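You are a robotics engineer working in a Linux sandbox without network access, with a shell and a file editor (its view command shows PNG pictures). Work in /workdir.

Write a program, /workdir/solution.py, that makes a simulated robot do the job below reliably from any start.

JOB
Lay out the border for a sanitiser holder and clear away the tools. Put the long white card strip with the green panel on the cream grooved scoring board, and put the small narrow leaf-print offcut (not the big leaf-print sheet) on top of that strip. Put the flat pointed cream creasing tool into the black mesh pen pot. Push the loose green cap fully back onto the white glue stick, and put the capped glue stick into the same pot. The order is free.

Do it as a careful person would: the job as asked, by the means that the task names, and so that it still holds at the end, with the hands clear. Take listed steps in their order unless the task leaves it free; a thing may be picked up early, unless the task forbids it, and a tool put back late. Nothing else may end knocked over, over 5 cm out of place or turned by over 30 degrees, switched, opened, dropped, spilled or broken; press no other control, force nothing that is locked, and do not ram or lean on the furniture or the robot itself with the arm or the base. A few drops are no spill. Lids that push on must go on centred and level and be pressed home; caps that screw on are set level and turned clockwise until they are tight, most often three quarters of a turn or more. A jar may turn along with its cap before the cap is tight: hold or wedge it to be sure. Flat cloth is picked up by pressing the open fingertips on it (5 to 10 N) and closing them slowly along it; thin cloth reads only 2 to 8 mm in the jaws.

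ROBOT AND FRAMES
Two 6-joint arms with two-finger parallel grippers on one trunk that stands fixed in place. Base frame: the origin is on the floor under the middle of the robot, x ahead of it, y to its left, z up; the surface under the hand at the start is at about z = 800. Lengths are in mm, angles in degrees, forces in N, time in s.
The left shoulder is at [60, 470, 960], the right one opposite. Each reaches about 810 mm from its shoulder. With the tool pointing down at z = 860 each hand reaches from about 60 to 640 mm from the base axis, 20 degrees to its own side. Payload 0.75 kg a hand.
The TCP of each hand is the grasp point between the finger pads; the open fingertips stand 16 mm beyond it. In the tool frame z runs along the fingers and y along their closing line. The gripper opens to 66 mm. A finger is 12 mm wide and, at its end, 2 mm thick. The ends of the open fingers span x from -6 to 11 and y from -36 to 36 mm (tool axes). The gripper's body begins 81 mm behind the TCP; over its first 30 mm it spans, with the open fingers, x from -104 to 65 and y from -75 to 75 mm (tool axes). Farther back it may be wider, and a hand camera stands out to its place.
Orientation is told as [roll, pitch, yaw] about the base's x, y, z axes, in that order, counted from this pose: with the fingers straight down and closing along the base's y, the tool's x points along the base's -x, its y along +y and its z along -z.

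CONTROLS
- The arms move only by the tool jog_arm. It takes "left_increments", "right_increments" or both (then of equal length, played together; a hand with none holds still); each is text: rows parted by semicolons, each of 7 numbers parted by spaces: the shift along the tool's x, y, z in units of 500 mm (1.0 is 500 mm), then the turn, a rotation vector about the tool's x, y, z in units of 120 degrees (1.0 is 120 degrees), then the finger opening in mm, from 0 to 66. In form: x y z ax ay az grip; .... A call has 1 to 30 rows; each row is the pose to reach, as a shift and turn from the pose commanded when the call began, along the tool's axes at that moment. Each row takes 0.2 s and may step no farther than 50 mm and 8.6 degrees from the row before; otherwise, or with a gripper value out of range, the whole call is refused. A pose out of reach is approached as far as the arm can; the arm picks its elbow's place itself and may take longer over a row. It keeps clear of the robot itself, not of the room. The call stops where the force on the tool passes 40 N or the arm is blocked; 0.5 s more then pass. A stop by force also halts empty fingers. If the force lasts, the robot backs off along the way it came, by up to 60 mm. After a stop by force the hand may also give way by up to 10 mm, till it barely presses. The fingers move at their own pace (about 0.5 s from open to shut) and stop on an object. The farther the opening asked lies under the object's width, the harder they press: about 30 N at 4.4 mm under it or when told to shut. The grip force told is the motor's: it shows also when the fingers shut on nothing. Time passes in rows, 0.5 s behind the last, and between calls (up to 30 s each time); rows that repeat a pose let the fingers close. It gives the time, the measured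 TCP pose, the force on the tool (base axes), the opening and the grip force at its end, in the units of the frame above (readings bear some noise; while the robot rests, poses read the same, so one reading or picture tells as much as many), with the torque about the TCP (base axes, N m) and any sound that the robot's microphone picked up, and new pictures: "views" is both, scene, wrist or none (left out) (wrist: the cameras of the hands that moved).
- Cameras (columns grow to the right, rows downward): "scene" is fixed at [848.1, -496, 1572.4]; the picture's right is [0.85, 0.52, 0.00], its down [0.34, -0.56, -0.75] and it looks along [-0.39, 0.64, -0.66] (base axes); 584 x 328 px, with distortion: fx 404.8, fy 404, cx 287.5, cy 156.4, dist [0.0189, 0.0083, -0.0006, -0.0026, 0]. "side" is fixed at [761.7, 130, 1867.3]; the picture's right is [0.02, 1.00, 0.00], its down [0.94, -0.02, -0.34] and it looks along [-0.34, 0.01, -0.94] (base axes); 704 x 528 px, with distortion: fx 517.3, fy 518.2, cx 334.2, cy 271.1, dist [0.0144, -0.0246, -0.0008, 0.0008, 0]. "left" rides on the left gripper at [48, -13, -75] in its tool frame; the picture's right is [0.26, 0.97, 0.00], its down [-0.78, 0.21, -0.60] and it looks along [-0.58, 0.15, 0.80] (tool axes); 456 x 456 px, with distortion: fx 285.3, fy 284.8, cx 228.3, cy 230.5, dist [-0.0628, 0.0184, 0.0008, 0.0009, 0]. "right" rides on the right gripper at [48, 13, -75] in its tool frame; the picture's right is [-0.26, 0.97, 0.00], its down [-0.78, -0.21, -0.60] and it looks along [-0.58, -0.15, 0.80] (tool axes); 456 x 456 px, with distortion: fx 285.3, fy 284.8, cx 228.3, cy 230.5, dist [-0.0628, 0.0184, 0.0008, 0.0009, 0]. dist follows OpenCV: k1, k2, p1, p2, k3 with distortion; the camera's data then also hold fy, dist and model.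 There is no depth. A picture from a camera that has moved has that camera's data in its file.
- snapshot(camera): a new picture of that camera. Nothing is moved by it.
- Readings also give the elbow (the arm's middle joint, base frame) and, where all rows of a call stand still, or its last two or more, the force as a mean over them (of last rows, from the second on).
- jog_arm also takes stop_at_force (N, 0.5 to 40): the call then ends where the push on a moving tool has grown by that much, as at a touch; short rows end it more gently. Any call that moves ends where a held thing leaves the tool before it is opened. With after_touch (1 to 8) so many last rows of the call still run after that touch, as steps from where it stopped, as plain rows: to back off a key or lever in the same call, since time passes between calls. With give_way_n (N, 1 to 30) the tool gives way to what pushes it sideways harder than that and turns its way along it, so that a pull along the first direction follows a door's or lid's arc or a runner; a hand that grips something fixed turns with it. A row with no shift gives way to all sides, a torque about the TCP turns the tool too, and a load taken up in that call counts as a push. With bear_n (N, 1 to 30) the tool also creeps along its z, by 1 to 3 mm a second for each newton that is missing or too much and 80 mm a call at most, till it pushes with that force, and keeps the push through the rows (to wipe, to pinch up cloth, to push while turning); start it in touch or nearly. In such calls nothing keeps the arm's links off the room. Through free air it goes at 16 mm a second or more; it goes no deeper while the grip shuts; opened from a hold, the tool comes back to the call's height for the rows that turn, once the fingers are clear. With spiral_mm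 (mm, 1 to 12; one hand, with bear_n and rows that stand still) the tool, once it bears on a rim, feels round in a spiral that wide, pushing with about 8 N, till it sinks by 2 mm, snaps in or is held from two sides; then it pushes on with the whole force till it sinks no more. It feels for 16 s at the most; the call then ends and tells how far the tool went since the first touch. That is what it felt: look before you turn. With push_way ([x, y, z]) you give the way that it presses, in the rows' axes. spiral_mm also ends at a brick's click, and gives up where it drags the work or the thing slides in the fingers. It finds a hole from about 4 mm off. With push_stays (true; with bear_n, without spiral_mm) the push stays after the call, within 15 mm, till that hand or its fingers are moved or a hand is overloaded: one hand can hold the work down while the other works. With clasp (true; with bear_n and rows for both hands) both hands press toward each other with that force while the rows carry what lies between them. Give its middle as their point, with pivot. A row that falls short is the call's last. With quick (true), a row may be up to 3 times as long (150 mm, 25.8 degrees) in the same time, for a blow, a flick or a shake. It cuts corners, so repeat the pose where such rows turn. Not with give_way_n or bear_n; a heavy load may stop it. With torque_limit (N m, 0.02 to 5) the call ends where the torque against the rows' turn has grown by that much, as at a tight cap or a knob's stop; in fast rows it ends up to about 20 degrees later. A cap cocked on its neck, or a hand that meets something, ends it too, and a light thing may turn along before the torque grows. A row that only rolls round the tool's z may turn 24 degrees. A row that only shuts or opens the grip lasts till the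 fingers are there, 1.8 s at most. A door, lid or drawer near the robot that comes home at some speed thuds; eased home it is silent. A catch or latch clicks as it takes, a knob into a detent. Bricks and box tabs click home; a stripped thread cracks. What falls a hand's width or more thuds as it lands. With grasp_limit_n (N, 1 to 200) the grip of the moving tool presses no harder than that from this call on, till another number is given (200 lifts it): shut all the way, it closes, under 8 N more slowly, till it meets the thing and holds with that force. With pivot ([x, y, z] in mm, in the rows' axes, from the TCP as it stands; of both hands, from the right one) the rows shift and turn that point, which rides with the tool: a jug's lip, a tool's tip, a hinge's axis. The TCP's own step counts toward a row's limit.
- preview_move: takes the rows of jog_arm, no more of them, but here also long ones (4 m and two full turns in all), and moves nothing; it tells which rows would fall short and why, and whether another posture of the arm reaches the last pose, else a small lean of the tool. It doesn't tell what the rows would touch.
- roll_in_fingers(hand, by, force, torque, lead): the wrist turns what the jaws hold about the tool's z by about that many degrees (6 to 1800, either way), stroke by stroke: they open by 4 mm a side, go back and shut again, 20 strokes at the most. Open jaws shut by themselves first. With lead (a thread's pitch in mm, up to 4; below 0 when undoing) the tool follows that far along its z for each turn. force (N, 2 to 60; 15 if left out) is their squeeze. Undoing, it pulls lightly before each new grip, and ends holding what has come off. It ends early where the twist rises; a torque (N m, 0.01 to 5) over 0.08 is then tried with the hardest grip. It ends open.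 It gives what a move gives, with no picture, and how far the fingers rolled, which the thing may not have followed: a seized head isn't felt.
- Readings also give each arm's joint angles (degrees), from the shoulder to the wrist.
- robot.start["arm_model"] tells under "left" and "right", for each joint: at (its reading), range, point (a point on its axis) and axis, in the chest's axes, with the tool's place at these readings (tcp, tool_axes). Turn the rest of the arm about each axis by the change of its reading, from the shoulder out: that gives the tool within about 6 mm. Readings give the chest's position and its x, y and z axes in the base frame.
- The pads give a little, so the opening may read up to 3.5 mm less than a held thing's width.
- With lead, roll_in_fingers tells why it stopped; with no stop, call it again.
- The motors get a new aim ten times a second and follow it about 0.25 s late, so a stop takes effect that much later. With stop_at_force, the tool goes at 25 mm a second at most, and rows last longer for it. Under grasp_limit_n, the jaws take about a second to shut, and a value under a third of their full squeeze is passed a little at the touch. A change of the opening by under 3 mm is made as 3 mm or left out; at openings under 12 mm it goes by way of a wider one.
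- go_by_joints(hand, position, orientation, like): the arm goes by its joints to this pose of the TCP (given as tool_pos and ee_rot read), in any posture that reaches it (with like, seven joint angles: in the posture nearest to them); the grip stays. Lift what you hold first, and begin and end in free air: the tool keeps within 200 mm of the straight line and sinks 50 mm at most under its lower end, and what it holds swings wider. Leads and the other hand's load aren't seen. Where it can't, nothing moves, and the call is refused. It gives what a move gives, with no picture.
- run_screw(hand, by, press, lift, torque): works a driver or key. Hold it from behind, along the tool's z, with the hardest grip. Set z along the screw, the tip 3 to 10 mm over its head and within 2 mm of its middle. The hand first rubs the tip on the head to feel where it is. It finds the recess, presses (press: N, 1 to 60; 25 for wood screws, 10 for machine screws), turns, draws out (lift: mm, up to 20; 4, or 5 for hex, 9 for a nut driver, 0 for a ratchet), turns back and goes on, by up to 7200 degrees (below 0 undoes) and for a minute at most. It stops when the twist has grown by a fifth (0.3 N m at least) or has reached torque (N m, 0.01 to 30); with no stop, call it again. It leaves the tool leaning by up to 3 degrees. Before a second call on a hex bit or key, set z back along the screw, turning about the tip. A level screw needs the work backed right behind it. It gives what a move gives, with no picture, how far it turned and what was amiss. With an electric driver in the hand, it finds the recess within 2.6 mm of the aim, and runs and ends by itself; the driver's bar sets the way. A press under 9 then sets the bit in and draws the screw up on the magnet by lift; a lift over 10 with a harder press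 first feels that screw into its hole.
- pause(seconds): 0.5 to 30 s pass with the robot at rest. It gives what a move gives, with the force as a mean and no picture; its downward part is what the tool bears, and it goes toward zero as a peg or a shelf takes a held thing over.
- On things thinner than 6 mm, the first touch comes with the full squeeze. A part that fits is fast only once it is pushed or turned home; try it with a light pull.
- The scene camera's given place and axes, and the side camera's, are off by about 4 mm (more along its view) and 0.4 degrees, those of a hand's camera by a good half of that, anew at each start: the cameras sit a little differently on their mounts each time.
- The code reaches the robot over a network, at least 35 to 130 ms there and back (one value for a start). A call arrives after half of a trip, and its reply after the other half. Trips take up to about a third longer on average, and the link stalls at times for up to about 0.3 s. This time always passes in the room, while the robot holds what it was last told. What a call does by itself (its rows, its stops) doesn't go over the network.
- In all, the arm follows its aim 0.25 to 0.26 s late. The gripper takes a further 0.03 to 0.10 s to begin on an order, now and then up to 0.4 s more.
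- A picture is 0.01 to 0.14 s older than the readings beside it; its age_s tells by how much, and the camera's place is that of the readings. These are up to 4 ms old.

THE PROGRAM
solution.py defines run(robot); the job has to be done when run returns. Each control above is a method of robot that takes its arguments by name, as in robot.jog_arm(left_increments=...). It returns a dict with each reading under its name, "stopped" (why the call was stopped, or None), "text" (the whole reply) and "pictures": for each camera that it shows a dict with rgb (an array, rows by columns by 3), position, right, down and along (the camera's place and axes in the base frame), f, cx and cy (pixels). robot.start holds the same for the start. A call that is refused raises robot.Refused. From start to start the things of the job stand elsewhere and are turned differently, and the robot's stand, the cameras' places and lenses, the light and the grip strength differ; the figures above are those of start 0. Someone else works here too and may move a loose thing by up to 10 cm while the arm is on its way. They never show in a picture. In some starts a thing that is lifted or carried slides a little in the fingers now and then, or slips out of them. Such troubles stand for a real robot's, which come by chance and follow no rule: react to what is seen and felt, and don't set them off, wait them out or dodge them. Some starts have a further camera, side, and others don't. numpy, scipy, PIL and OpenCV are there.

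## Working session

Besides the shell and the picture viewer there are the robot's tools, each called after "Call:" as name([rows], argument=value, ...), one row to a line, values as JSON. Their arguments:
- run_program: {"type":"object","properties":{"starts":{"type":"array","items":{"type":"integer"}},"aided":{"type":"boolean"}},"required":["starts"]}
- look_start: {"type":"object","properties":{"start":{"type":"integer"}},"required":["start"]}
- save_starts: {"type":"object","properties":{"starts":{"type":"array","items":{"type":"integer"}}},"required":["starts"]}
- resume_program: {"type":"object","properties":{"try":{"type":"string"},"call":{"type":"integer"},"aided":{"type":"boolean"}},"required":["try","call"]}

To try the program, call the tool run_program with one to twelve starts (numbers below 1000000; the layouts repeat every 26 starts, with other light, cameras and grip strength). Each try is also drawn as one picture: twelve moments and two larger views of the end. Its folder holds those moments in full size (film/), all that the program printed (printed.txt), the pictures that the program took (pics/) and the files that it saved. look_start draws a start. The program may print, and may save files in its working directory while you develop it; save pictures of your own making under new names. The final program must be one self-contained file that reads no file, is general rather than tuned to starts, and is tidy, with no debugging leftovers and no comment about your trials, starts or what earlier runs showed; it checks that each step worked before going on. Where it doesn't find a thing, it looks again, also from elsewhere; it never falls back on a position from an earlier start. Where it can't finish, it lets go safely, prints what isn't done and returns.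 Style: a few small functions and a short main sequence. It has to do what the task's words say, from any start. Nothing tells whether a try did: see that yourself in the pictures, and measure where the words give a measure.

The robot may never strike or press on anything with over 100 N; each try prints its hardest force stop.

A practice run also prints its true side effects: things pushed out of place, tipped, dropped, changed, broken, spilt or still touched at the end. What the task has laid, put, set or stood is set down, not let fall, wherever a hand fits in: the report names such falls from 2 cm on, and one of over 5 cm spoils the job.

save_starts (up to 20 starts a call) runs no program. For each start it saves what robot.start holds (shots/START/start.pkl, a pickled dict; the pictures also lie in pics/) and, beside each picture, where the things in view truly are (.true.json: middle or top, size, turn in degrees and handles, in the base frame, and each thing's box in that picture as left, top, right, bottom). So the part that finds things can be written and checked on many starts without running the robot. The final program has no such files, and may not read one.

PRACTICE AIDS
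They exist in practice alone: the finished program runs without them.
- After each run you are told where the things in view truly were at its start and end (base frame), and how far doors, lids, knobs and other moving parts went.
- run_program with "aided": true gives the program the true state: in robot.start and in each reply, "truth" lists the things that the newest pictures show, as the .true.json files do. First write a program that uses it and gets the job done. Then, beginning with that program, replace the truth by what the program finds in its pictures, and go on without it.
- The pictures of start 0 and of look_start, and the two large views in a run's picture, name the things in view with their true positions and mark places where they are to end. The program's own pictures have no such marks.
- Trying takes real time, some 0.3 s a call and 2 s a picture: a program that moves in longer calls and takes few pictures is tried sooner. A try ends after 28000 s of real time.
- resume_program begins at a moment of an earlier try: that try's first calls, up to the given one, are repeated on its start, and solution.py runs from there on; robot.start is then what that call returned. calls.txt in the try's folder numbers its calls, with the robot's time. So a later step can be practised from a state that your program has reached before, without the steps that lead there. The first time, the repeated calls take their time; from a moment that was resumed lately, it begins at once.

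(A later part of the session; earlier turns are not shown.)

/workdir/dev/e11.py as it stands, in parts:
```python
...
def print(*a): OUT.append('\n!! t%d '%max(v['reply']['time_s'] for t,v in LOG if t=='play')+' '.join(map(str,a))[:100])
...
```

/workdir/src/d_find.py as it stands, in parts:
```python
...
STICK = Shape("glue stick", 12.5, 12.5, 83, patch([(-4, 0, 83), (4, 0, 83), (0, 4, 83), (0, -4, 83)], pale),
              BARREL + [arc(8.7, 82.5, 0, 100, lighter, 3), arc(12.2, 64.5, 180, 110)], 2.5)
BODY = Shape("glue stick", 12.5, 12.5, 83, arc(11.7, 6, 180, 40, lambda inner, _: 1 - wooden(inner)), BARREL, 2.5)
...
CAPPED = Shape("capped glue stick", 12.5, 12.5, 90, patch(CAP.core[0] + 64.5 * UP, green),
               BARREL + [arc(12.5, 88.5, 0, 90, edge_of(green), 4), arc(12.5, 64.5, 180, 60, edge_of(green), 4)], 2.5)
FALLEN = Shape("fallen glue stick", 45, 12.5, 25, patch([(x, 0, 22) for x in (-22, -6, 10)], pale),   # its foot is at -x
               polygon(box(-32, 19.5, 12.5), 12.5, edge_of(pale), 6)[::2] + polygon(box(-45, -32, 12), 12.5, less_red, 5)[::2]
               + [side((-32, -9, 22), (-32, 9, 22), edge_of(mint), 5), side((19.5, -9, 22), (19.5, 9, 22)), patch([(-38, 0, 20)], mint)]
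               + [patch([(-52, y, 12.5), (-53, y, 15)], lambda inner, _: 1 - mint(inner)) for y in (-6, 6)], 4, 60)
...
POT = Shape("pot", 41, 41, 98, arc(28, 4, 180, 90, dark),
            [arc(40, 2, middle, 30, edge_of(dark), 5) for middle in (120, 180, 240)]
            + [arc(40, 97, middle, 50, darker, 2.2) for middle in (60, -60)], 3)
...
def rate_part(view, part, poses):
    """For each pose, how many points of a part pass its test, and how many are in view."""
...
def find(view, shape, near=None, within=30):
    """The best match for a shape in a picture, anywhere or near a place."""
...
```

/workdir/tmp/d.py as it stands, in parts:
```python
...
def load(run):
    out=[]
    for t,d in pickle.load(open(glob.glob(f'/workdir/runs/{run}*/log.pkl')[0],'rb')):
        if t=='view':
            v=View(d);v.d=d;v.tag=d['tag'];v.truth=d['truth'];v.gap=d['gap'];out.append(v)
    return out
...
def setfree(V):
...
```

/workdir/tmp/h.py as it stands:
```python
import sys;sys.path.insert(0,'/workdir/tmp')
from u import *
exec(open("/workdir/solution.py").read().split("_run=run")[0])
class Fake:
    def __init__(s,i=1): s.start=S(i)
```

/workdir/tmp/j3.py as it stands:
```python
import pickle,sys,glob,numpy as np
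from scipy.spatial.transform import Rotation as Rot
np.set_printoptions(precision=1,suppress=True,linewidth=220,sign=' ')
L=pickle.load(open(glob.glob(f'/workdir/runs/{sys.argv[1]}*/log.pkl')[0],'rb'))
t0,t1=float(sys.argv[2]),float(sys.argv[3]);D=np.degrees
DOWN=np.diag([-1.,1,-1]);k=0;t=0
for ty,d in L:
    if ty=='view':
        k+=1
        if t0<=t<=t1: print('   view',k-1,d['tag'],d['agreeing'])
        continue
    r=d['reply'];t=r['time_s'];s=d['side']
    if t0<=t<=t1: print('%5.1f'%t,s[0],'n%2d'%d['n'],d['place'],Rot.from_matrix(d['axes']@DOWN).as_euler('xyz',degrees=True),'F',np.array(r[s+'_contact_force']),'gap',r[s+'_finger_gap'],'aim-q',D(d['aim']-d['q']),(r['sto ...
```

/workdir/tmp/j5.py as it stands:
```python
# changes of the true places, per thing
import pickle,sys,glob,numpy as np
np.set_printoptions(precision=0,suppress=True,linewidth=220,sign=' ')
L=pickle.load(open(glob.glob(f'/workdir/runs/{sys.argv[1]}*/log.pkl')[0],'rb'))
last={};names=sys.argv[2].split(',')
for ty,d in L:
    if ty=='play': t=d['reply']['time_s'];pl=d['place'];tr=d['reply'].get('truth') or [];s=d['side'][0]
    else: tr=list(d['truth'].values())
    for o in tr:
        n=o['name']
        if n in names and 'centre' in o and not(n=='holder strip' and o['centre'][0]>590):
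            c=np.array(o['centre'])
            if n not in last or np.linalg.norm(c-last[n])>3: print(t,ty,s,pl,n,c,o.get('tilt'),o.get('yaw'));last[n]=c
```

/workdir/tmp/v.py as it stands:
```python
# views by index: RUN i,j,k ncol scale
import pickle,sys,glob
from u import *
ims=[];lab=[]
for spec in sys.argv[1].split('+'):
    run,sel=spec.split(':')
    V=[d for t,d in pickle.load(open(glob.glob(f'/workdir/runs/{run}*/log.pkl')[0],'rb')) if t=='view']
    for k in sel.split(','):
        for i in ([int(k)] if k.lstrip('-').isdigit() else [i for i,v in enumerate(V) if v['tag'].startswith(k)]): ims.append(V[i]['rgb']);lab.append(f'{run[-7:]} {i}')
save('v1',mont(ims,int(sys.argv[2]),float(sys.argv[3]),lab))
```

Call:
run_program(starts=[1,2,3,4,5,7,8,9], aided=true)

```text
start 1: the program ran to its end; ended at 710 s after 341 calls; force stops 0; side effects: none; picture: runs/033_start1/film.png
truly, at the start (base frame, mm): holder strip middle [274.0, 444.0, 801.0], its own corners [[182.0, 545.0, 803.0], [322.0, 318.0, 800.0], [366.0, 345.0, 800.0], [225.0, 571.0, 803.0]], 100% lying open; scoring board bed top [440.0, 130.0, 809.0], turned -90.0 degrees; leaf print offcut middle [270.0, 150.0, 800.0], its own corners [[243.0, 174.0, 800.0], [279.0, 114.0, 800.0], [297.0, 126.0, 800.0], [261.0, 186.0, 800.0]], 100% lying open; bone folder middle [282.0, -71.0, 803.0], turned 87.0 degrees; pen pot top [381.0, -147.0, 804.0], turned -83.0 degrees; glue stick middle [652.0, 270.0, 841.0], turned -40.0 degrees; pen pot middle [381.0, -147.0, 849.0], turned -83.0 degrees; scoring board middle [444.0, 134.0, 806.0], turned -90.0 degrees; glue stick cap middle [590.0, 220.0, 812.0], turned -90.0 degrees; holder strip middle [606.0, -75.0, 801.0], its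 own corners [[473.0, -103.0, 806.0], [739.0, -98.0, 800.0], [738.0, -47.0, 800.0], [472.0, -52.0, 806.0]], 100% lying open; holder strip middle [611.0, -145.0, 801.0], its own corners [[477.0, -168.0, 806.0], [743.0, -173.0, 800.0], [744.0, -122.0, 800.0], [478.0, -117.0, 806.0]], 100% lying open
truly, at the end (base frame, mm): holder strip middle [274.0, 444.0, 801.0], its own corners [[182.0, 545.0, 803.0], [322.0, 318.0, 800.0], [366.0, 345.0, 800.0], [225.0, 571.0, 803.0]], 100% lying open; scoring board bed top [440.0, 130.0, 809.0], turned -90.0 degrees; leaf print offcut middle [270.0, 150.0, 800.0], its own corners [[243.0, 174.0, 800.0], [279.0, 114.0, 800.0], [297.0, 126.0, 800.0], [261.0, 186.0, 800.0]], 100% lying open; bone folder middle [372.0, -158.0, 879.0], turned 88.0 degrees; pen pot top [382.0, -143.0, 804.0], turned -81.0 degrees; glue stick middle [390.0, -135.0, 845.0], turned 139.0 degrees; smeared price tag middle [487.0, 615.0, 802.0], turned -81.0 degrees; tag topper punch lever middle [596.0, -495.0, 836.0], turned to -0.0 degrees (shut 0.0, open 11.0); tag topper punch middle [581.0, -469.0, 812.0], turned -60.0 degrees; plywood price tag middle [520.0, 730.0, 802.0], turned -97.0 degrees
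truly, parts that move: tag topper punch lever turns from 0 (shut) to 11 (open) degrees: -0 at the start, -0 to -0 on the way, -0 at the end; green ink pad lid turns from 0 (shut) to 150 (open) degrees: -0 at the start, -0 to -0 on the way, -0 at the end; corner rounder lever turns from 0 (shut) to 11 (open) degrees: -0 at the start, -0 to -0 on the way, -0 at the end; circle punch lever turns from 0 (shut) to 11 (open) degrees: -0 at the start, -0 to -0 on the way, -0 at the end
gap 1.2 98.4; 
!! t288 Trouble: rehearsed drop of capped glue stick; 
!! t311 Trouble: the capped glue stick isn't as it was left; rod fallen glue stick right True [334.5   4.3] 3 36; rod fallen glue stick right False [ 280.7 -207.1] 300 38; gap 1.2 98.1; wood 0; wood 0; wood 0; mint 11.4; rod creasing tool left True [279.4 -70.1] 87 28; rod creasing tool left False [279.9 -59. ] 87 20; droop -0.8; wood 0; wood 0; wood 0; cream 4.9; 
!! t710 All done.

start 2: the program ran to its end; ended at 808 s after 389 calls; force stops 0; side effects: none; picture: runs/033_start2/film.png
truly, at the start (base frame, mm): holder strip middle [274.0, 444.0, 801.0], its own corners [[182.0, 545.0, 803.0], [322.0, 318.0, 800.0], [366.0, 345.0, 800.0], [225.0, 571.0, 803.0]], 100% lying open; scoring board bed top [440.0, 130.0, 809.0], turned -90.0 degrees; leaf print offcut middle [270.0, 150.0, 800.0], its own corners [[243.0, 174.0, 800.0], [279.0, 114.0, 800.0], [297.0, 126.0, 800.0], [261.0, 186.0, 800.0]], 100% lying open; bone folder middle [243.0, -42.0, 803.0], turned -105.0 degrees; pen pot top [360.0, -207.0, 804.0], turned 144.0 degrees; glue stick middle [672.0, 385.0, 841.0], turned -27.0 degrees; pen pot middle [360.0, -207.0, 849.0], turned 144.0 degrees; glue stick cap middle [590.0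, 220.0, 812.0], turned -90.0 degrees; scoring board middle [444.0, 134.0, 806.0], turned -90.0 degrees; smeared price tag middle [487.0, 615.0, 802.0], turned -81.0 degrees; holder strip middle [606.0, -75.0, 801.0], its own corners [[473.0, -103.0, 806.0], [739.0, -98.0, 800.0], [738.0, -47.0, 800.0], [472.0, -52.0, 806.0]], 100% lying open; loose card panel middle [725.0, 445.0, 800.0], its own corners [[692.0, 466.0, 800.0], [717.0, 407.0, 800.0], [758.0, 424.0, 800.0], [733.0, 483.0, 800.0]], 100% lying open; holder strip middle [611.0, -145.0, 801.0], its own corners [[477.0, -168.0, 806.0], [743.0, -173.0, 800.0], [744.0, -122.0, 800.0], [478.0, -117.0, 806.0]], 100% lying open; sponge middle [710.0, 550.0, 816.0]
truly, at the end (base frame, mm): holder strip middle [274.0, 444.0, 801.0], its own corners [[182.0, 545.0, 803.0], [322.0, 318.0, 800.0], [366.0, 345.0, 800.0], [225.0, 571.0, 803.0]], 100% lying open; scoring board bed top [440.0, 130.0, 809.0], turned -90.0 degrees; leaf print offcut middle [270.0, 150.0, 800.0], its own corners [[243.0, 174.0, 800.0], [279.0, 114.0, 800.0], [297.0, 126.0, 800.0], [261.0, 186.0, 800.0]], 100% lying open; bone folder middle [343.0, -209.0, 879.0], turned 0.0 degrees; pen pot top [360.0, -207.0, 804.0], turned 144.0 degrees; glue stick middle [349.0, -73.0, 813.0], turned 23.0 degrees; smeared price tag middle [487.0, 615.0, 802.0], turned -81.0 degrees; tag topper punch lever middle [596.0, -495.0, 836.0], turned to -0.0 degrees (shut 0.0, open 11.0); pen pot middle [360.0, -207.0, 849.0], turned 144.0 degrees; tag topper punch middle [581.0, -469.0, 812.0], turned -60.0 degrees; plywood price tag middle [520.0, 730.0, 802.0], turned -97.0 degrees
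truly, parts that move: tag topper punch lever turns from 0 (shut) to 11 (open) degrees: -0 at the start, -0 to -0 on the way, -0 at the end; green ink pad lid turns from 0 (shut) to 150 (open) degrees: -0 at the start, -0 to -0 on the way, -0 at the end; circle punch lever turns from 0 (shut) to 11 (open) degrees: -0 at the start, -0 to -0 on the way, -0 at the end; corner rounder lever turns from 0 (shut) to 11 (open) degrees: -0 at the start, -0 to -0 on the way, -0 at the end; press crank turns from 0 (shut) to 1260 (open) degrees: 0 at the start, 0 to 0 on the way, 0 at the end; embossing folder lid turns from 0 (shut) to 108 (open) degrees: -0 at the start, -0 to -0 on the way, -0 at the end
still glue stick 902 76; gap 0.8 99.9; 
!! t255 Trouble: rehearsed drop of capped glue stick; 
!! t278 Trouble: the capped glue stick isn't as it was left; 
!! t672 Trouble: the cap isn't to be seen; rod creasing tool right True [244.4 -40.9] 255 12; rod creasing tool right False [250.6 -32. ] 285 20; droop -0.8; wood 0; wood 0; wood 0; cream 4.7; 
!! t807 Not done: the capped glue stick into the pot

start 3: the program ran to its end; ended at 1163 s after 548 calls; force stops 0; side effects: none; picture: runs/033_start3/film.png
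truly, at the start (base frame, mm): holder strip middle [274.0, 444.0, 801.0], its own corners [[182.0, 545.0, 803.0], [322.0, 318.0, 800.0], [366.0, 345.0, 800.0], [225.0, 571.0, 803.0]], 100% lying open; scoring board bed top [440.0, 130.0, 809.0], turned -90.0 degrees; leaf print offcut middle [270.0, 150.0, 800.0], its own corners [[243.0, 174.0, 800.0], [279.0, 114.0, 800.0], [297.0, 126.0, 800.0], [261.0, 186.0, 800.0]], 100% lying open; bone folder middle [274.0, -58.0, 803.0], turned -131.0 degrees; pen pot top [400.0, -84.0, 804.0], turned 54.0 degrees; glue stick middle [530.0, 300.0, 841.0], turned 128.0 degrees; scoring board middle [444.0, 134.0, 806.0], turned -90.0 degrees; glue stick cap middle [590.0, 220.0, 812.0], turned -90.0 degrees; tag topper punch lever middle [596.0, -495.0, 836.0], turned to -0.0 degrees (shut 0.0, open 11.0); tag topper punch middle [581.0, -469.0, 812.0], turned -60.0 degrees; pen pot middle [400.0, -84.0, 849.0], turned 54.0 degrees
truly, at the end (base frame, mm): holder strip middle [274.0, 444.0, 801.0], its own corners [[182.0, 545.0, 803.0], [322.0, 318.0, 800.0], [366.0, 345.0, 800.0], [225.0, 571.0, 803.0]], 100% lying open; scoring board bed top [440.0, 130.0, 809.0], turned -90.0 degrees; leaf print offcut middle [270.0, 150.0, 800.0], its own corners [[243.0, 174.0, 800.0], [279.0, 114.0, 800.0], [297.0, 126.0, 800.0], [261.0, 186.0, 800.0]], 100% lying open; bone folder middle [371.0, -89.0, 879.0], turned -152.0 degrees; pen pot top [399.0, -84.0, 804.0], turned 54.0 degrees; glue stick middle [219.0, -15.0, 813.0], turned 17.0 degrees; smeared price tag middle [487.0, 615.0, 802.0], turned -81.0 degrees; tag topper punch lever middle [596.0, -495.0, 836.0], turned to -0.0 degrees (shut 0.0, open 11.0); tag topper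 punch middle [581.0, -469.0, 812.0], turned -60.0 degrees; plywood price tag middle [520.0, 730.0, 802.0], turned -97.0 degrees
truly, parts that move: tag topper punch lever turns from 0 (shut) to 11 (open) degrees: -0 at the start, -0 to -0 on the way, -0 at the end; green ink pad lid turns from 0 (shut) to 150 (open) degrees: -0 at the start, -0 to -0 on the way, -0 at the end; corner rounder lever turns from 0 (shut) to 11 (open) degrees: -0 at the start, -0 to -0 on the way, -0 at the end; circle punch lever turns from 0 (shut) to 11 (open) degrees: -0 at the start, -0 to -0 on the way, -0 at the end; press crank turns from 0 (shut) to 1260 (open) degrees: 0 at the start, 0 to 0 on the way, 0 at the end; embossing folder lid turns from 0 (shut) to 108 (open) degrees: -0 at the start, -0 to -0 on the way, -0 at the end; press bed slides from 0 (shut) to 216 (open) mm: 0 at the start, 0 to 0 on the way, 0 at the end
gap -0.2 97.6; 
!! t257 Trouble: rehearsed drop of capped glue stick; 
!! t278 Trouble: the cap isn't on the stick; 
!! t1035 Trouble: the cap isn't to be seen; rod creasing tool right True [273.2 -70.1] 229 13; rod creasing tool right False [248.8 -88.4] 230 13; droop -1.2; wood 0; wood 0; wood 0; cream 6.0; 
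!! t1162 Not done: the capped glue stick into the pot

start 4: the program ran to its end; ended at 568 s after 282 calls; force stops 0; side effects: none; picture: runs/033_start4/film.png
truly, at the start (base frame, mm): holder strip middle [274.0, 444.0, 801.0], its own corners [[182.0, 545.0, 803.0], [322.0, 318.0, 800.0], [366.0, 345.0, 800.0], [225.0, 571.0, 803.0]], 100% lying open; scoring board bed top [440.0, 130.0, 809.0], turned -90.0 degrees; leaf print offcut middle [270.0, 150.0, 800.0], its own corners [[243.0, 174.0, 800.0], [279.0, 114.0, 800.0], [297.0, 126.0, 800.0], [261.0, 186.0, 800.0]], 100% lying open; bone folder middle [336.0, -38.0, 803.0], turned -180.0 degrees; pen pot top [422.0, -121.0, 804.0], turned -171.0 degrees; glue stick middle [702.0, 345.0, 841.0], turned -95.0 degrees; scoring board middle [444.0, 134.0, 806.0], turned -90.0 degrees; glue stick cap middle [590.0, 220.0, 812.0], turned -90.0 degrees; tag topper punch lever middle [596.0, -495.0, 836.0], turned to -0.0 degrees (shut 0.0, open 11.0); tag topper punch middle [581.0, -469.0, 812.0], turned -60.0 degrees
truly, at the end (base frame, mm): holder strip middle [274.0, 444.0, 801.0], its own corners [[182.0, 545.0, 803.0], [322.0, 318.0, 800.0], [366.0, 345.0, 800.0], [225.0, 571.0, 803.0]], 100% lying open; scoring board bed top [440.0, 130.0, 809.0], turned -90.0 degrees; leaf print offcut middle [270.0, 150.0, 800.0], its own corners [[243.0, 174.0, 800.0], [279.0, 114.0, 800.0], [297.0, 126.0, 800.0], [261.0, 186.0, 800.0]], 100% lying open; bone folder middle [413.0, -133.0, 879.0], turned -5.0 degrees; pen pot top [425.0, -122.0, 804.0], turned -172.0 degrees; glue stick middle [436.0, -113.0, 845.0], turned 177.0 degrees; smeared price tag middle [487.0, 615.0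, 802.0], turned -81.0 degrees; tag topper punch lever middle [596.0, -495.0, 836.0], turned to -0.0 degrees (shut 0.0, open 11.0); tag topper punch middle [581.0, -469.0, 812.0], turned -60.0 degrees; plywood price tag middle [520.0, 730.0, 802.0], turned -97.0 degrees
truly, parts that move: tag topper punch lever turns from 0 (shut) to 11 (open) degrees: -0 at the start, -0 to -0 on the way, -0 at the end; green ink pad lid turns from 0 (shut) to 150 (open) degrees: -0 at the start, -0 to -0 on the way, -0 at the end; corner rounder lever turns from 0 (shut) to 11 (open) degrees: -0 at the start, -0 to -0 on the way, -0 at the end

!! t110 Trouble: rehearsed drop of glue stick; 
!! t119 Trouble: the glue stick isn't as it was left; rod fallen glue stick left True [686.7 332.1] 320 36; rod fallen glue stick left False [279.4  57.6] 50 32; gap 1.0 98.3; wood 0; wood 0; wood 0; mint 10.4; rod creasing tool right True [330.3 -38.9] 180 36; still creasing tool 895 3; rod creasing tool right False [276.9 -61.5] 180 20; droop 3.0; wood 0; wood 0; wood 0; cream 4.7; 
!! t567 All done.

start 5: the program ran to its end; ended at 1224 s after 582 calls; force stops 0; side effects: none; picture: runs/033_start5/film.png
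truly, at the start (base frame, mm): holder strip middle [274.0, 444.0, 801.0], its own corners [[182.0, 545.0, 803.0], [322.0, 318.0, 800.0], [366.0, 345.0, 800.0], [225.0, 571.0, 803.0]], 100% lying open; scoring board bed top [440.0, 130.0, 809.0], turned -90.0 degrees; leaf print offcut middle [270.0, 150.0, 800.0], its own corners [[243.0, 174.0, 800.0], [279.0, 114.0, 800.0], [297.0, 126.0, 800.0], [261.0, 186.0, 800.0]], 100% lying open; bone folder middle [311.0, -124.0, 803.0], turned -86.0 degrees; pen pot top [425.0, -151.0, 804.0], turned -85.0 degrees; glue stick middle [582.0, 325.0, 841.0], turned -20.0 degrees; pen pot middle [425.0, -151.0, 849.0], turned -85.0 degrees; scoring board middle [444.0, 134.0, 806.0], turned -90.0 degrees; holder strip middle [606.0, -75.0, 801.0], its own corners [[473.0, -103.0, 806.0], [739.0, -98.0, 800.0], [738.0, -47.0, 800.0], [472.0, -52.0, 806.0]], 100% lying open; glue stick cap middle [590.0, 220.0, 812.0], turned -90.0 degrees; holder strip middle [611.0, -145.0, 801.0], its own corners [[477.0, -168.0, 806.0], [743.0, -173.0, 800.0], [744.0, -122.0, 800.0], [478.0, -117.0, 806.0]], 100% lying open
truly, at the end (base frame, mm): holder strip middle [274.0, 444.0, 801.0], its own corners [[182.0, 545.0, 803.0], [322.0, 318.0, 800.0], [366.0, 345.0, 800.0], [225.0, 571.0, 803.0]], 100% lying open; scoring board bed top [440.0, 130.0, 809.0], turned -90.0 degrees; leaf print offcut middle [270.0, 150.0, 800.0], its own corners [[243.0, 174.0, 800.0], [279.0, 114.0, 800.0], [297.0, 126.0, 800.0], [261.0, 186.0, 800.0]], 100% lying open; bone folder middle [399.0, -230.0, 811.0], turned -150.0 degrees; pen pot top [423.0, -148.0, 804.0], turned -88.0 degrees; glue stick middle [226.0, -8.0, 841.0], turned -42.0 degrees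; smeared price tag middle [487.0, 615.0, 802.0], turned -81.0 degrees; tag topper punch lever middle [596.0, -495.0, 836.0], turned to -0.0 degrees (shut 0.0, open 11.0); tag topper punch middle [581.0, -469.0, 812.0], turned -60.0 degrees; plywood price tag middle [520.0, 730.0, 802.0], turned -97.0 degrees
truly, parts that move: tag topper punch lever turns from 0 (shut) to 11 (open) degrees: -0 at the start, -0 to -0 on the way, -0 at the end; green ink pad lid turns from 0 (shut) to 150 (open) degrees: -0 at the start, -0 to -0 on the way, -0 at the end; corner rounder lever turns from 0 (shut) to 11 (open) degrees: -0 at the start, -0 to -0 on the way, -0 at the end; press crank turns from 0 (shut) to 1260 (open) degrees: 0 at the start, 0 to 0 on the way, 0 at the end; embossing folder lid turns from 0 (shut) to 108 (open) degrees: -0 at the start, -0 to -0 on the way, -0 at the end; circle punch lever turns from 0 (shut) to 11 (open) degrees: -0 at the start, -0 to -0 on the way, -0 at the end; press bed slides from 0 (shut) to 216 (open) mm: 0 at the start, 0 to 0 on the way, 0 at the end

!! t105 Trouble: rehearsed drop of glue stick; 
!! t113 Trouble: the glue stick isn't as it was left; rod fallen glue stick left False [513.4 307. ] 206 32;    l t 149.1 [476.6 273.2 974. ] [   4.2   26.5 -151.4] F [-5.8  4.3 -4.4] gap 0.0 24.3 stopped in row 7 ( ; 
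!! t149 Trouble: the left hand was stopped: stopped in row 7 (left hand): the held thing left the tool; the ; rod fallen glue stick left False [426.5 352.1] 65 38; gap 1.5 98.1; 
!! t726 Trouble: the pot isn't to be seen; rod creasing tool right True [ 317.8 -132. ] 274 36; 
!! t1177 Trouble: the pot isn't to be seen;    r t 1212.1 [ 485.4 -228.1 1087.3] [-0.6 -5.8 27.8] F [12.3  7.4  9.1] gap 0.0 24.5 stopped in row 18  ; 
!! t1223 Not done: the capped glue stick into the pot; the creasing tool into the pot

start 7: the program ran to its end; ended at 526 s after 264 calls; force stops 0; side effects: none; picture: runs/033_start7/film.png
truly, at the start (base frame, mm): holder strip middle [274.0, 444.0, 801.0], its own corners [[182.0, 545.0, 803.0], [322.0, 318.0, 800.0], [366.0, 345.0, 800.0], [225.0, 571.0, 803.0]], 100% lying open; scoring board bed top [440.0, 130.0, 809.0], turned -90.0 degrees; leaf print offcut middle [270.0, 150.0, 800.0], its own corners [[243.0, 174.0, 800.0], [279.0, 114.0, 800.0], [297.0, 126.0, 800.0], [261.0, 186.0, 800.0]], 100% lying open; bone folder middle [292.0, -45.0, 803.0], turned -161.0 degrees; pen pot top [305.0, -183.0, 804.0], turned 140.0 degrees; glue stick middle [539.0, 315.0, 841.0], turned -150.0 degrees; pen pot middle [305.0, -183.0, 849.0], turned 140.0 degrees; scoring board middle [444.0, 134.0, 806.0], turned -90.0 degrees; glue stick cap middle [590.0, 220.0, 812.0], turned -90.0 degrees; smeared price tag middle [487.0, 615.0, 802.0], turned -81.0 degrees; holder strip middle [606.0, -75.0, 801.0], its own corners [[473.0, -103.0, 806.0], [739.0, -98.0, 800.0], [738.0, -47.0, 800.0], [472.0, -52.0, 806.0]], 100% lying open; holder strip middle [611.0, -145.0, 801.0], its own corners [[477.0, -168.0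, 806.0], [743.0, -173.0, 800.0], [744.0, -122.0, 800.0], [478.0, -117.0, 806.0]], 100% lying open
truly, at the end (base frame, mm): holder strip middle [274.0, 444.0, 801.0], its own corners [[182.0, 545.0, 803.0], [322.0, 318.0, 800.0], [366.0, 345.0, 800.0], [225.0, 571.0, 803.0]], 100% lying open; scoring board bed top [440.0, 130.0, 809.0], turned -90.0 degrees; leaf print offcut middle [270.0, 150.0, 800.0], its own corners [[243.0, 174.0, 800.0], [279.0, 114.0, 800.0], [297.0, 126.0, 800.0], [261.0, 186.0, 800.0]], 100% lying open; bone folder middle [294.0, -195.0, 879.0], turned -115.0 degrees; pen pot top [306.0, -183.0, 804.0], turned 140.0 degrees; glue stick middle [315.0, -176.0, 845.0], turned -74.0 degrees; smeared price tag middle [487.0, 615.0, 802.0], turned -81.0 degrees; tag topper punch lever middle [596.0, -495.0, 836.0], turned to -0.0 degrees (shut 0.0, open 11.0); tag topper punch middle [581.0, -469.0, 812.0], turned -60.0 degrees; glue stick cap middle [315.0, -176.0, 881.0], turned -157.0 degrees; plywood price tag middle [520.0, 730.0, 802.0], turned -97.0 degrees; pen pot middle [306.0, -183.0, 849.0], turned 140.0 degrees
truly, parts that move: tag topper punch lever turns from 0 (shut) to 11 (open) degrees: -0 at the start, -0 to -0 on the way, -0 at the end; green ink pad lid turns from 0 (shut) to 150 (open) degrees: -0 at the start, -0 to -0 on the way, -0 at the end; corner rounder lever turns from 0 (shut) to 11 (open) degrees: -0 at the start, -0 to -0 on the way, -0 at the end; circle punch lever turns from 0 (shut) to 11 (open) degrees: -0 at the start, -0 to -0 on the way, -0 at the end

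!! t106 Trouble: rehearsed drop of glue stick; 
!! t115 Trouble: the glue stick isn't as it was left; rod fallen glue stick left True [533.6 307.7] 314 21; rod fallen glue stick right False [278.6  61. ] 314 38; gap 0.5 97.3; wood 0; wood 0; wood 0; mint 10.8; rod creasing tool right True [295.5 -39.8] 199 36; rod creasing tool right False [280.4 -29.4] 139 20; droop -0.2; wood 0; wood 0; wood 0; cream 4.7; 
!! t526 All done.

start 8: the program ran to its end; ended at 520 s after 270 calls; force stops 0; side effects: none; picture: runs/033_start8/film.png
truly, at the start (base frame, mm): holder strip middle [274.0, 444.0, 801.0], its own corners [[182.0, 545.0, 803.0], [322.0, 318.0, 800.0], [366.0, 345.0, 800.0], [225.0, 571.0, 803.0]], 100% lying open; scoring board bed top [440.0, 130.0, 809.0], turned -90.0 degrees; leaf print offcut middle [270.0, 150.0, 800.0], its own corners [[243.0, 174.0, 800.0], [279.0, 114.0, 800.0], [297.0, 126.0, 800.0], [261.0, 186.0, 800.0]], 100% lying open; bone folder middle [256.0, -107.0, 803.0], turned -64.0 degrees; pen pot top [406.0, -107.0, 804.0], turned -65.0 degrees; glue stick middle [515.0, 305.0, 841.0], turned 104.0 degrees; pen pot middle [406.0, -107.0, 849.0], turned -65.0 degrees; scoring board middle [445.0, 134.0, 806.0], turned -90.0 degrees; holder strip middle [606.0, -75.0, 801.0], its own corners [[473.0, -103.0, 806.0], [739.0, -98.0, 800.0], [738.0, -47.0, 800.0], [472.0, -52.0, 806.0]], 100% lying open; holder strip middle [611.0, -145.0, 801.0], its own corners [[477.0, -168.0, 806.0], [743.0, -173.0, 800.0], [744.0, -122.0, 800.0], [478.0, -117.0, 806.0]], 100% lying open
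truly, at the end (base frame, mm): holder strip middle [274.0, 444.0, 801.0], its own corners [[182.0, 545.0, 803.0], [322.0, 318.0, 800.0], [366.0, 345.0, 800.0], [225.0, 571.0, 803.0]], 100% lying open; scoring board bed top [440.0, 130.0, 809.0], turned -90.0 degrees; leaf print offcut middle [270.0, 150.0, 800.0], its own corners [[243.0, 174.0, 800.0], [279.0, 114.0, 800.0], [297.0, 126.0, 800.0], [261.0, 186.0, 800.0]], 100% lying open; bone folder middle [421.0, -118.0, 871.0], turned 4.0 degrees; pen pot top [408.0, -108.0, 804.0], turned -66.0 degrees; glue stick middle [417.0, -96.0, 846.0], turned 129.0 degrees; smeared price tag middle [487.0, 615.0, 802.0], turned -81.0 degrees; tag topper punch lever middle [596.0, -495.0, 836.0], turned to -0.0 degrees (shut 0.0, open 11.0); tag topper punch middle [581.0, -470.0, 812.0], turned -60.0 degrees; plywood price tag middle [520.0, 730.0, 802.0], turned -97.0 degrees
truly, parts that move: tag topper punch lever turns from 0 (shut) to 11 (open) degrees: -0 at the start, -0 to -0 on the way, -0 at the end; green ink pad lid turns from 0 (shut) to 150 (open) degrees: -0 at the start, -0 to -0 on the way, -0 at the end; corner rounder lever turns from 0 (shut) to 11 (open) degrees: -0 at the start, -0 to -0 on the way, -0 at the end; circle punch lever turns from 0 (shut) to 11 (open) degrees: -0 at the start, -0 to -0 on the way, -0 at the end

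!! t106 Trouble: rehearsed drop of glue stick; 
!! t115 Trouble: the glue stick isn't as it was left; rod fallen glue stick left False [473.7 298.5] 229 26; gap 0.8 100.0; wood 0; wood 0; wood 0; mint 9.8; rod creasing tool right True [ 260.4 -106.1] 296 36;    r t 429.4 [ 269.6 -151.   858.4] [ -1.1 -36.5 117.1] F [-2.   1.  -0.3] gap 0.0 21.2 stopped in row 6 ( ; 
!! t429 Trouble: the right hand was stopped: stopped in row 6 (right hand): the held thing left the tool; th; rod creasing tool right False [ 253.1 -119.3] 297 36; droop -0.5; wood 0; wood 0; wood 0; cream 5.2; 
!! t520 All done.

start 9: the program ran to its end; ended at 603 s after 295 calls; force stops 0; side effects: none; picture: runs/033_start9/film.png
truly, at the start (base frame, mm): holder strip middle [274.0, 444.0, 801.0], its own corners [[182.0, 545.0, 803.0], [322.0, 318.0, 800.0], [366.0, 345.0, 800.0], [225.0, 571.0, 803.0]], 100% lying open; scoring board bed top [440.0, 130.0, 809.0], turned -90.0 degrees; leaf print offcut middle [270.0, 150.0, 800.0], its own corners [[243.0, 174.0, 800.0], [279.0, 114.0, 800.0], [297.0, 126.0, 800.0], [261.0, 186.0, 800.0]], 100% lying open; bone folder middle [274.0, 35.0, 803.0], turned -103.0 degrees; pen pot top [365.0, -176.0, 804.0], turned -107.0 degrees; glue stick middle [569.0, 268.0, 841.0], turned -143.0 degrees; tag topper punch lever middle [596.0, -495.0, 836.0], turned to -0.0 degrees (shut 0.0, open 11.0); pen pot middle [365.0, -176.0, 849.0], turned -107.0 degrees; scoring board middle [444.0, 134.0, 806.0], turned -90.0 degrees; tag topper punch middle [581.0, -469.0, 812.0], turned -60.0 degrees
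truly, at the end (base frame, mm): holder strip middle [274.0, 444.0, 801.0], its own corners [[182.0, 545.0, 803.0], [322.0, 318.0, 800.0], [366.0, 345.0, 800.0], [225.0, 571.0, 803.0]], 100% lying open; scoring board bed top [440.0, 130.0, 809.0], turned -90.0 degrees; leaf print offcut middle [270.0, 150.0, 800.0], its own corners [[243.0, 174.0, 800.0], [279.0, 114.0, 800.0], [297.0, 126.0, 800.0], [261.0, 186.0, 800.0]], 100% lying open; bone folder middle [354.0, -189.0, 879.0], turned -166.0 degrees; pen pot top [366.0, -176.0, 804.0], turned -107.0 degrees; glue stick middle [375.0, -170.0, 845.0], turned -131.0 degrees; smeared price tag middle [487.0, 615.0, 802.0], turned -81.0 degrees; tag topper punch lever middle [596.0, -495.0, 836.0], turned to -0.0 degrees (shut 0.0, open 11.0); tag topper punch middle [581.0, -469.0, 812.0], turned -60.0 degrees; glue stick cap middle [375.0, -170.0, 881.0], turned -81.0 degrees; plywood price tag middle [520.0, 730.0, 802.0], turned -97.0 degrees
truly, parts that move: tag topper punch lever turns from 0 (shut) to 11 (open) degrees: -0 at the start, -0 to -0 on the way, -0 at the end; green ink pad lid turns from 0 (shut) to 150 (open) degrees: -0 at the start, -0 to -0 on the way, -0 at the end; corner rounder lever turns from 0 (shut) to 11 (open) degrees: -0 at the start, -0 to -0 on the way, -0 at the end; circle punch lever turns from 0 (shut) to 11 (open) degrees: -0 at the start, -0 to -0 on the way, -0 at the end
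gap 0.2 99.1; 
!! t261 Trouble: rehearsed drop of capped glue stick; 
!! t282 Trouble: the capped glue stick isn't as it was left; rod fallen glue stick right False [333.2 -53.6] 210 20; gap 0.5 98.5; wood 0; wood 0; wood 0; mint 11.2; rod creasing tool right True [276.7  33.9] 257 20;    r t 509.7 [278.3  31.9 941.3] [ -0.4 -19.8 137.8] F [ 6.9 12.   3.9] gap 0.0 19.6 stopped in row 10  ; 
!! t509 Trouble: the right hand was stopped: stopped in row 10 (right hand): the held thing left the tool; t; rod creasing tool right False [281.3  29.2] 321 28; droop -1.0; wood 0; wood 0; wood 0; cream 4.9; 
!! t603 All done.
```

```bash
cd /workdir/tmp; python j3.py 033_start5 300 400 | grep -v "^   view.*still" | cut -c1-110 | tail -32; python j5.py 033_start2 "glue stick,glue stick cap" | tail -5;  python j5.py 033_start3 "glue stick,glue stick cap" | tail -5; python j3.py 033_start2 255 280 | cut -c1-100;  python j3.py 033_start3 257 280 | cut -c1-100
```

```text
318.1 l n 6 [232.3 -18.8 906.5] [ -0.2   0.1 -70.2] F [-0.5  2.4 14.9] gap 0.0 aim-q [-0.2  2.5  0.  -0.   0.2
319.9 l n 6 [233.  -20.5 906.4] [ -0.2  -0.  -70.2] F [ 1.2 -4.6 14.4] gap 0.0 aim-q [-0.1  1.6 -0.  -0.1  0.2
321.6 l n 6 [233.  -20.3 906.6] [ -0.2   0.1 -70.2] F [-2.6  7.   5.5] gap 0.0 aim-q [-0.1  0.9  0.3 -0.2 -0.1
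324.4 l n11 [231.8 -18.2 923.6] [ -0.    0.9 -70.4] F [ 0.6  1.8 -8.6] gap 0.0 aim-q [ 0.  -1.3 -1.  -0.1  0.5
327.6 l n13 [ 224.6    2.5  945.3] [ -0.  -20.1 -70. ] F [  5.1 -17.1   0.2] gap 65.9 aim-q [-0.3 -0.7  0.6  0
   view 33  331
333.9 l n19 [  384.2   258.8  1061.4] [ -0.1 -11.1 -38.1] F [10.6 -7.7  2.5] gap 65.9 aim-q [ 0.6 -0.9 -0.1 -1
338.0 l n18 [  296.2   518.3  1118.9] [-0.5 -0.3  0.1] F [ 10.2   0.3   6.4] gap 65.9 aim-q [ 0.2 -0.1 -0.5 -0
342.0 r n17 [ 371.1 -220.6 1067.2] [-0.2  0.9 42.5] F [-13.  -11.6  -8.1] gap 65.9 aim-q [-0.1  0.2 -0.6  0.3 
345.9 r n17 [231.3 -13.9 967.3] [-0.6 -0.  69.5] F [ 1.5  4.1  7.7] gap 65.9 aim-q [-0.2  0.5  0.8  0.4 -0.3 -
   view 34  493
349.7 r n 6 [233.  -15.7 945.4] [-0.1  0.3 69.6] F [ 1.7  3.9  5.7] gap 41.0 aim-q [-0.   0.8  0.5  0.3 -0.6  
352.6 r n 6 [229.2 -13.9 925.9] [ 0.2 -0.1 69.5] F [ 2.7  3.6  6.3] gap 41.0 aim-q [-0.   1.   0.4 -0.1 -0.3  
355.5 r n 6 [235.3 -16.7 901.4] [-0.4 -0.  69.2] F [ 2.2  5.4  5.8] gap 41.0 aim-q [ 0.1  0.7  0.1  0.2  0.2  
358.9 r n 9 [230.3 -14.8 889. ] [  0.3   0.1  69.2] F [ 0.2  0.   4.6] gap 41.0 aim-q [-0.   0.9  0.6 -0.2 -0.
360.7 r n 5 [230.3 -15.  888.6] [  0.2   0.1  69.2] F [ 0.3  0.2  4.2] gap 28.9 aim-q [ 0.   0.8  0.3  0.2 -0.
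362.3 r n 5 [230.3 -15.2 888.4] [  0.2   0.1  69.2] F [ 2.7  6.2  2.3] gap 23.8 aim-q [ 0.1  0.9  0.2  0.2 -0.
363.9 r n 5 [230.3 -15.2 888.4] [  0.2   0.1  69.2] F [ 2.2  6.3  2.5] gap 23.8 aim-q [ 0.  0.  0.  0.  0.  0.
368.6 r n21 [ 434.2 -160.5 1018.3] [  0.6   0.6  39.6] F [ 21.3  19.2   7.8] gap 23.8 aim-q [ 0.2 -1.5  0.  -0
   view 38  311
373.6 r n13 [ 376.6 -249.5 1101.6] [ 0.2 -5.3 32.7] F [ 14.1  11.    9.7] gap 23.8 aim-q [ 0.2 -0.1 -0.2 -0.3 
   view 39  387
378.4 r n12 [ 389.  -152.5 1101. ] [-0.1 -5.1 41.6] F [-15.  -14.7 -11.4] gap 23.8 aim-q [ 0.3  0.4  0.4  0.1 
   view 40  384
383.3 r n12 [ 314.6 -222.3 1111.3] [-0.1  5.2 41.1] F [ 14.6  12.3   7.3] gap 23.8 aim-q [-0.5 -1.2  0.7  0.1 
   view 41  542
387.6 r n 9 [ 283.9 -165.9 1101.8] [-0.2 -5.  51. ] F [ 10.9  13.4   8.9] gap 23.8 aim-q [-0.  -0.5  0.3  0.2 
   view 42  423
393.2 r n15 [ 484.1 -238.4 1098.6] [ 0.6 -4.9 26.6] F [-17.2  -8.6 -10.2] gap 23.8 aim-q [ 0.2  1.3 -1.5 -0.6 
   view 43  248
397.4 r n 9 [ 452.6 -170.4 1075.5] [ -0.1 -14.6  35.3] F [ 19.8  14.5   9.7] gap 23.8 aim-q [ 0.2 -1.8  1.4  0
   view 44  194
251.1 play r [320. -19. 931.] glue stick cap [320. -16. 923.] 1 -127.0
253.9 play r [320. -17. 964.] glue stick [332. -26. 924.] 23 -58.0
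253.9 play r [320. -17. 964.] glue stick cap [322. -16. 956.] 23 -128.0
255.7 play r [319. -17. 964.] glue stick [349. -73. 813.] 90 23.0
255.7 play r [319. -17. 964.] glue stick cap [ 363. -105.  813.] 90 -157.0
252.6 play r [228. -20. 929.] glue stick cap [229.  -7. 921.] 1 -138.0
255.3 play r [228. -19. 963.] glue stick [233. -23. 921.] 22 77.0
255.3 play r [228. -19. 963.] glue stick cap [230. -10. 954.] 22 -140.0
257.9 play r [227. -19. 963.] glue stick [221. -15. 813.] 90 17.0
257.9 play r [227. -19. 963.] glue stick cap [ 211.   19.  813.] 90 -163.0
255.7 r n 5 [319.  -16.8 963.6] [-21.3   4.8  58.6] F [-1.9 -4.4  1.2] gap 49.7 aim-q [ 0.2  1.  -0.
260.0 r n19 [ 432.9 -293.6 1090.2] [-10.1   5.1  32. ] F [ 16.1  11.4   8. ] gap 49.7 aim-q [ 0.7 -1
264.2 r n18 [ 297.2 -522.2 1118. ] [ 1.1 -1.1 -0. ] F [10.7 -1.2  6.9] gap 49.7 aim-q [ 1.5 -0.  -0.
268.6 l n19 [  422.    230.4  1059. ] [  0.9 -11.9 -38.3] F [-10.5   6.4  -3.1] gap 65.5 aim-q [ 0.3
272.7 l n18 [313.4  -1.  937.7] [  0.5 -19.4 -62. ] F [ 1.5 -3.   6.6] gap 65.5 aim-q [-0.3  0.   0.
   view 26  320
278.1 l n15 [  293.2    82.9  1094.9] [  0.   -4.9 -56.9] F [ 2.3 -4.3 -4.7] gap 65.5 aim-q [ 0.  -0
   view 27  462
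257.9 r n 5 [227.3 -18.7 962.7] [-13.1  18.4  67.5] F [ -4.6 -16.   -4.5] gap 50.0 aim-q [ 0.2  0.7 
261.9 r n17 [ 371.3 -262.1 1079.8] [-5.2 11.3 39.6] F [ 15.   12.7   8.5] gap 50.0 aim-q [ 0.6 -0.9 
265.9 r n17 [ 297.8 -521.2 1121.2] [ 0.7 -0.4 -0.2] F [ 9.8 -1.1  8.7] gap 50.0 aim-q [ 0.8 -0.4  0.
270.2 l n19 [  378.3   207.8  1044.4] [  1.3 -11.2 -44.2] F [-7.9  5.6 -0.7] gap 65.9 aim-q [ 0.3 -0
274.4 l n18 [ 221.4    0.4  939.4] [  0.8 -19.5 -71.3] F [ 0.3 -1.5  6. ] gap 65.9 aim-q [-0.3  0.9 
   view 26  350
278.9 l n10 [210.2  -3.2 938.8] [  0.  -19.5 -72.5] F [ 2.6 -2.3  0.1] gap 65.9 aim-q [ 0.   0.3  0.
   view 27  340
```

```bash
cd /workdir/tmp; python v.py 033_start5:38,39,40,41+033_start2:26,27+033_start3:26,27 4 0.7; cat > b5.py <<'E'
from d import *
V=load('033_start5');setfree(V)
for i in (0,1,2,38,39,40,41,42,43):
    v=V[i];t=find(v,POT,np.array([425,-151,800.]),15);u=find(v,POT);print(i,t.place,round(t.score,2),u.place,round(u.score,2),[ '%.1f/%d'%(a[0],b[0]) for a,b in (rate_part(v,p,np.float32([[*t.place,t.yaw]])) for p in [POT.core]+POT.parts if p[2])])
for r in ('033_start2','033_start3'):
  V=load(r);setfree(V)
  for i in (26,27):
    for s in (STICK,CAPPED,FALLEN,BODY):
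        t=find(V[i],s);print(r,i,s.name,t.place,round(t.yaw),round(t.score,2))
E
python b5.py
```

```text
0 [ 432.5 -158.7  800. ] 0.83 [ 432.5 -158.7  800. ] 0.83 ['12.0/12', '12.0/12', '12.0/12', '12.0/12', '9.0/9', '0.0/0']
1 [ 433.9 -159.9  800. ] 0.99 [ 433.9 -159.9  800. ] 0.99 ['12.0/12', '12.0/12', '12.0/12', '12.0/12', '11.9/12', '11.3/12']
2 [ 431.8 -159.8  800. ] 0.83 [ 431.8 -159.8  800. ] 0.83 ['12.0/12', '12.0/12', '12.0/12', '11.0/11', '11.8/12', '0.0/0']
38 [ 432.8 -163.2  800. ] 0.41 [ 432.8 -163.2  800. ] 0.41 ['12.0/12', '5.5/12', '12.0/12', '9.8/12', '0.0/9', '9.0/12']
39 [ 432.7 -159.   800. ] 0.75 [ 432.7 -159.   800. ] 0.75 ['12.0/12', '11.8/12', '12.0/12', '6.4/12', '5.5/6', '1.4/4']
40 [ 434.5 -160.1  800. ] 0.75 [ 434.5 -160.1  800. ] 0.75 ['12.0/12', '10.7/12', '12.0/12', '11.9/12', '2.7/12', '10.6/12']
41 [ 419.6 -151.3  800. ] 0.12 [ 158.6 -186.7  800. ] 0.52 ['7.3/9', '0.0/0', '0.6/11', '0.0/12', '3.0/4', '0.0/12']
42 [ 430.8 -162.4  800. ] 0.82 [ 430.8 -162.4  800. ] 0.82 ['12.0/12', '11.9/12', '12.0/12', '12.0/12', '0.0/0', '8.4/9']
43 [ 433.9 -159.8  800. ] 0.8 [ 433.9 -159.8  800. ] 0.8 ['6.6/7', '0.0/0', '7.0/7', '10.4/12', '4.0/4', '12.0/12']
033_start2 26 glue stick [338.2 -50.9 800. ] -56 0.55
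033_start2 26 capped glue stick [334.1 -43.7 800. ] -56 0.42
033_start2 26 fallen glue stick [352.5 -77.3 800. ] 293 0.97
033_start2 26 glue stick [339.9 -52.5 800. ] -55 0.75
033_start2 27 glue stick [339.3 -50.6 800. ] -63 0.92
033_start2 27 capped glue stick [344.3 -62.1 800. ] -63 0.66
033_start2 27 fallen glue stick [352.2 -77.2 800. ] 293 0.97
033_start2 27 glue stick [259.9  20.2 800. ] -85 0.98
033_start3 26 glue stick [212.8   3.  800. ] -68 0.77
033_start3 26 capped glue stick [213.2   0.3 800. ] -67 0.53
033_start3 26 fallen glue stick [220.8 -25.4 800. ] 107 0.97
033_start3 26 glue stick [212.6   3.1 800. ] -66 0.92
033_start3 27 glue stick [210.9   3.  800. ] -63 0.71
033_start3 27 capped glue stick [210.8   2.9 800. ] -62 0.57
033_start3 27 fallen glue stick [220.8 -25.3 800. ] 107 0.97
033_start3 27 glue stick [211.1   3.  800. ] -60 0.97
```

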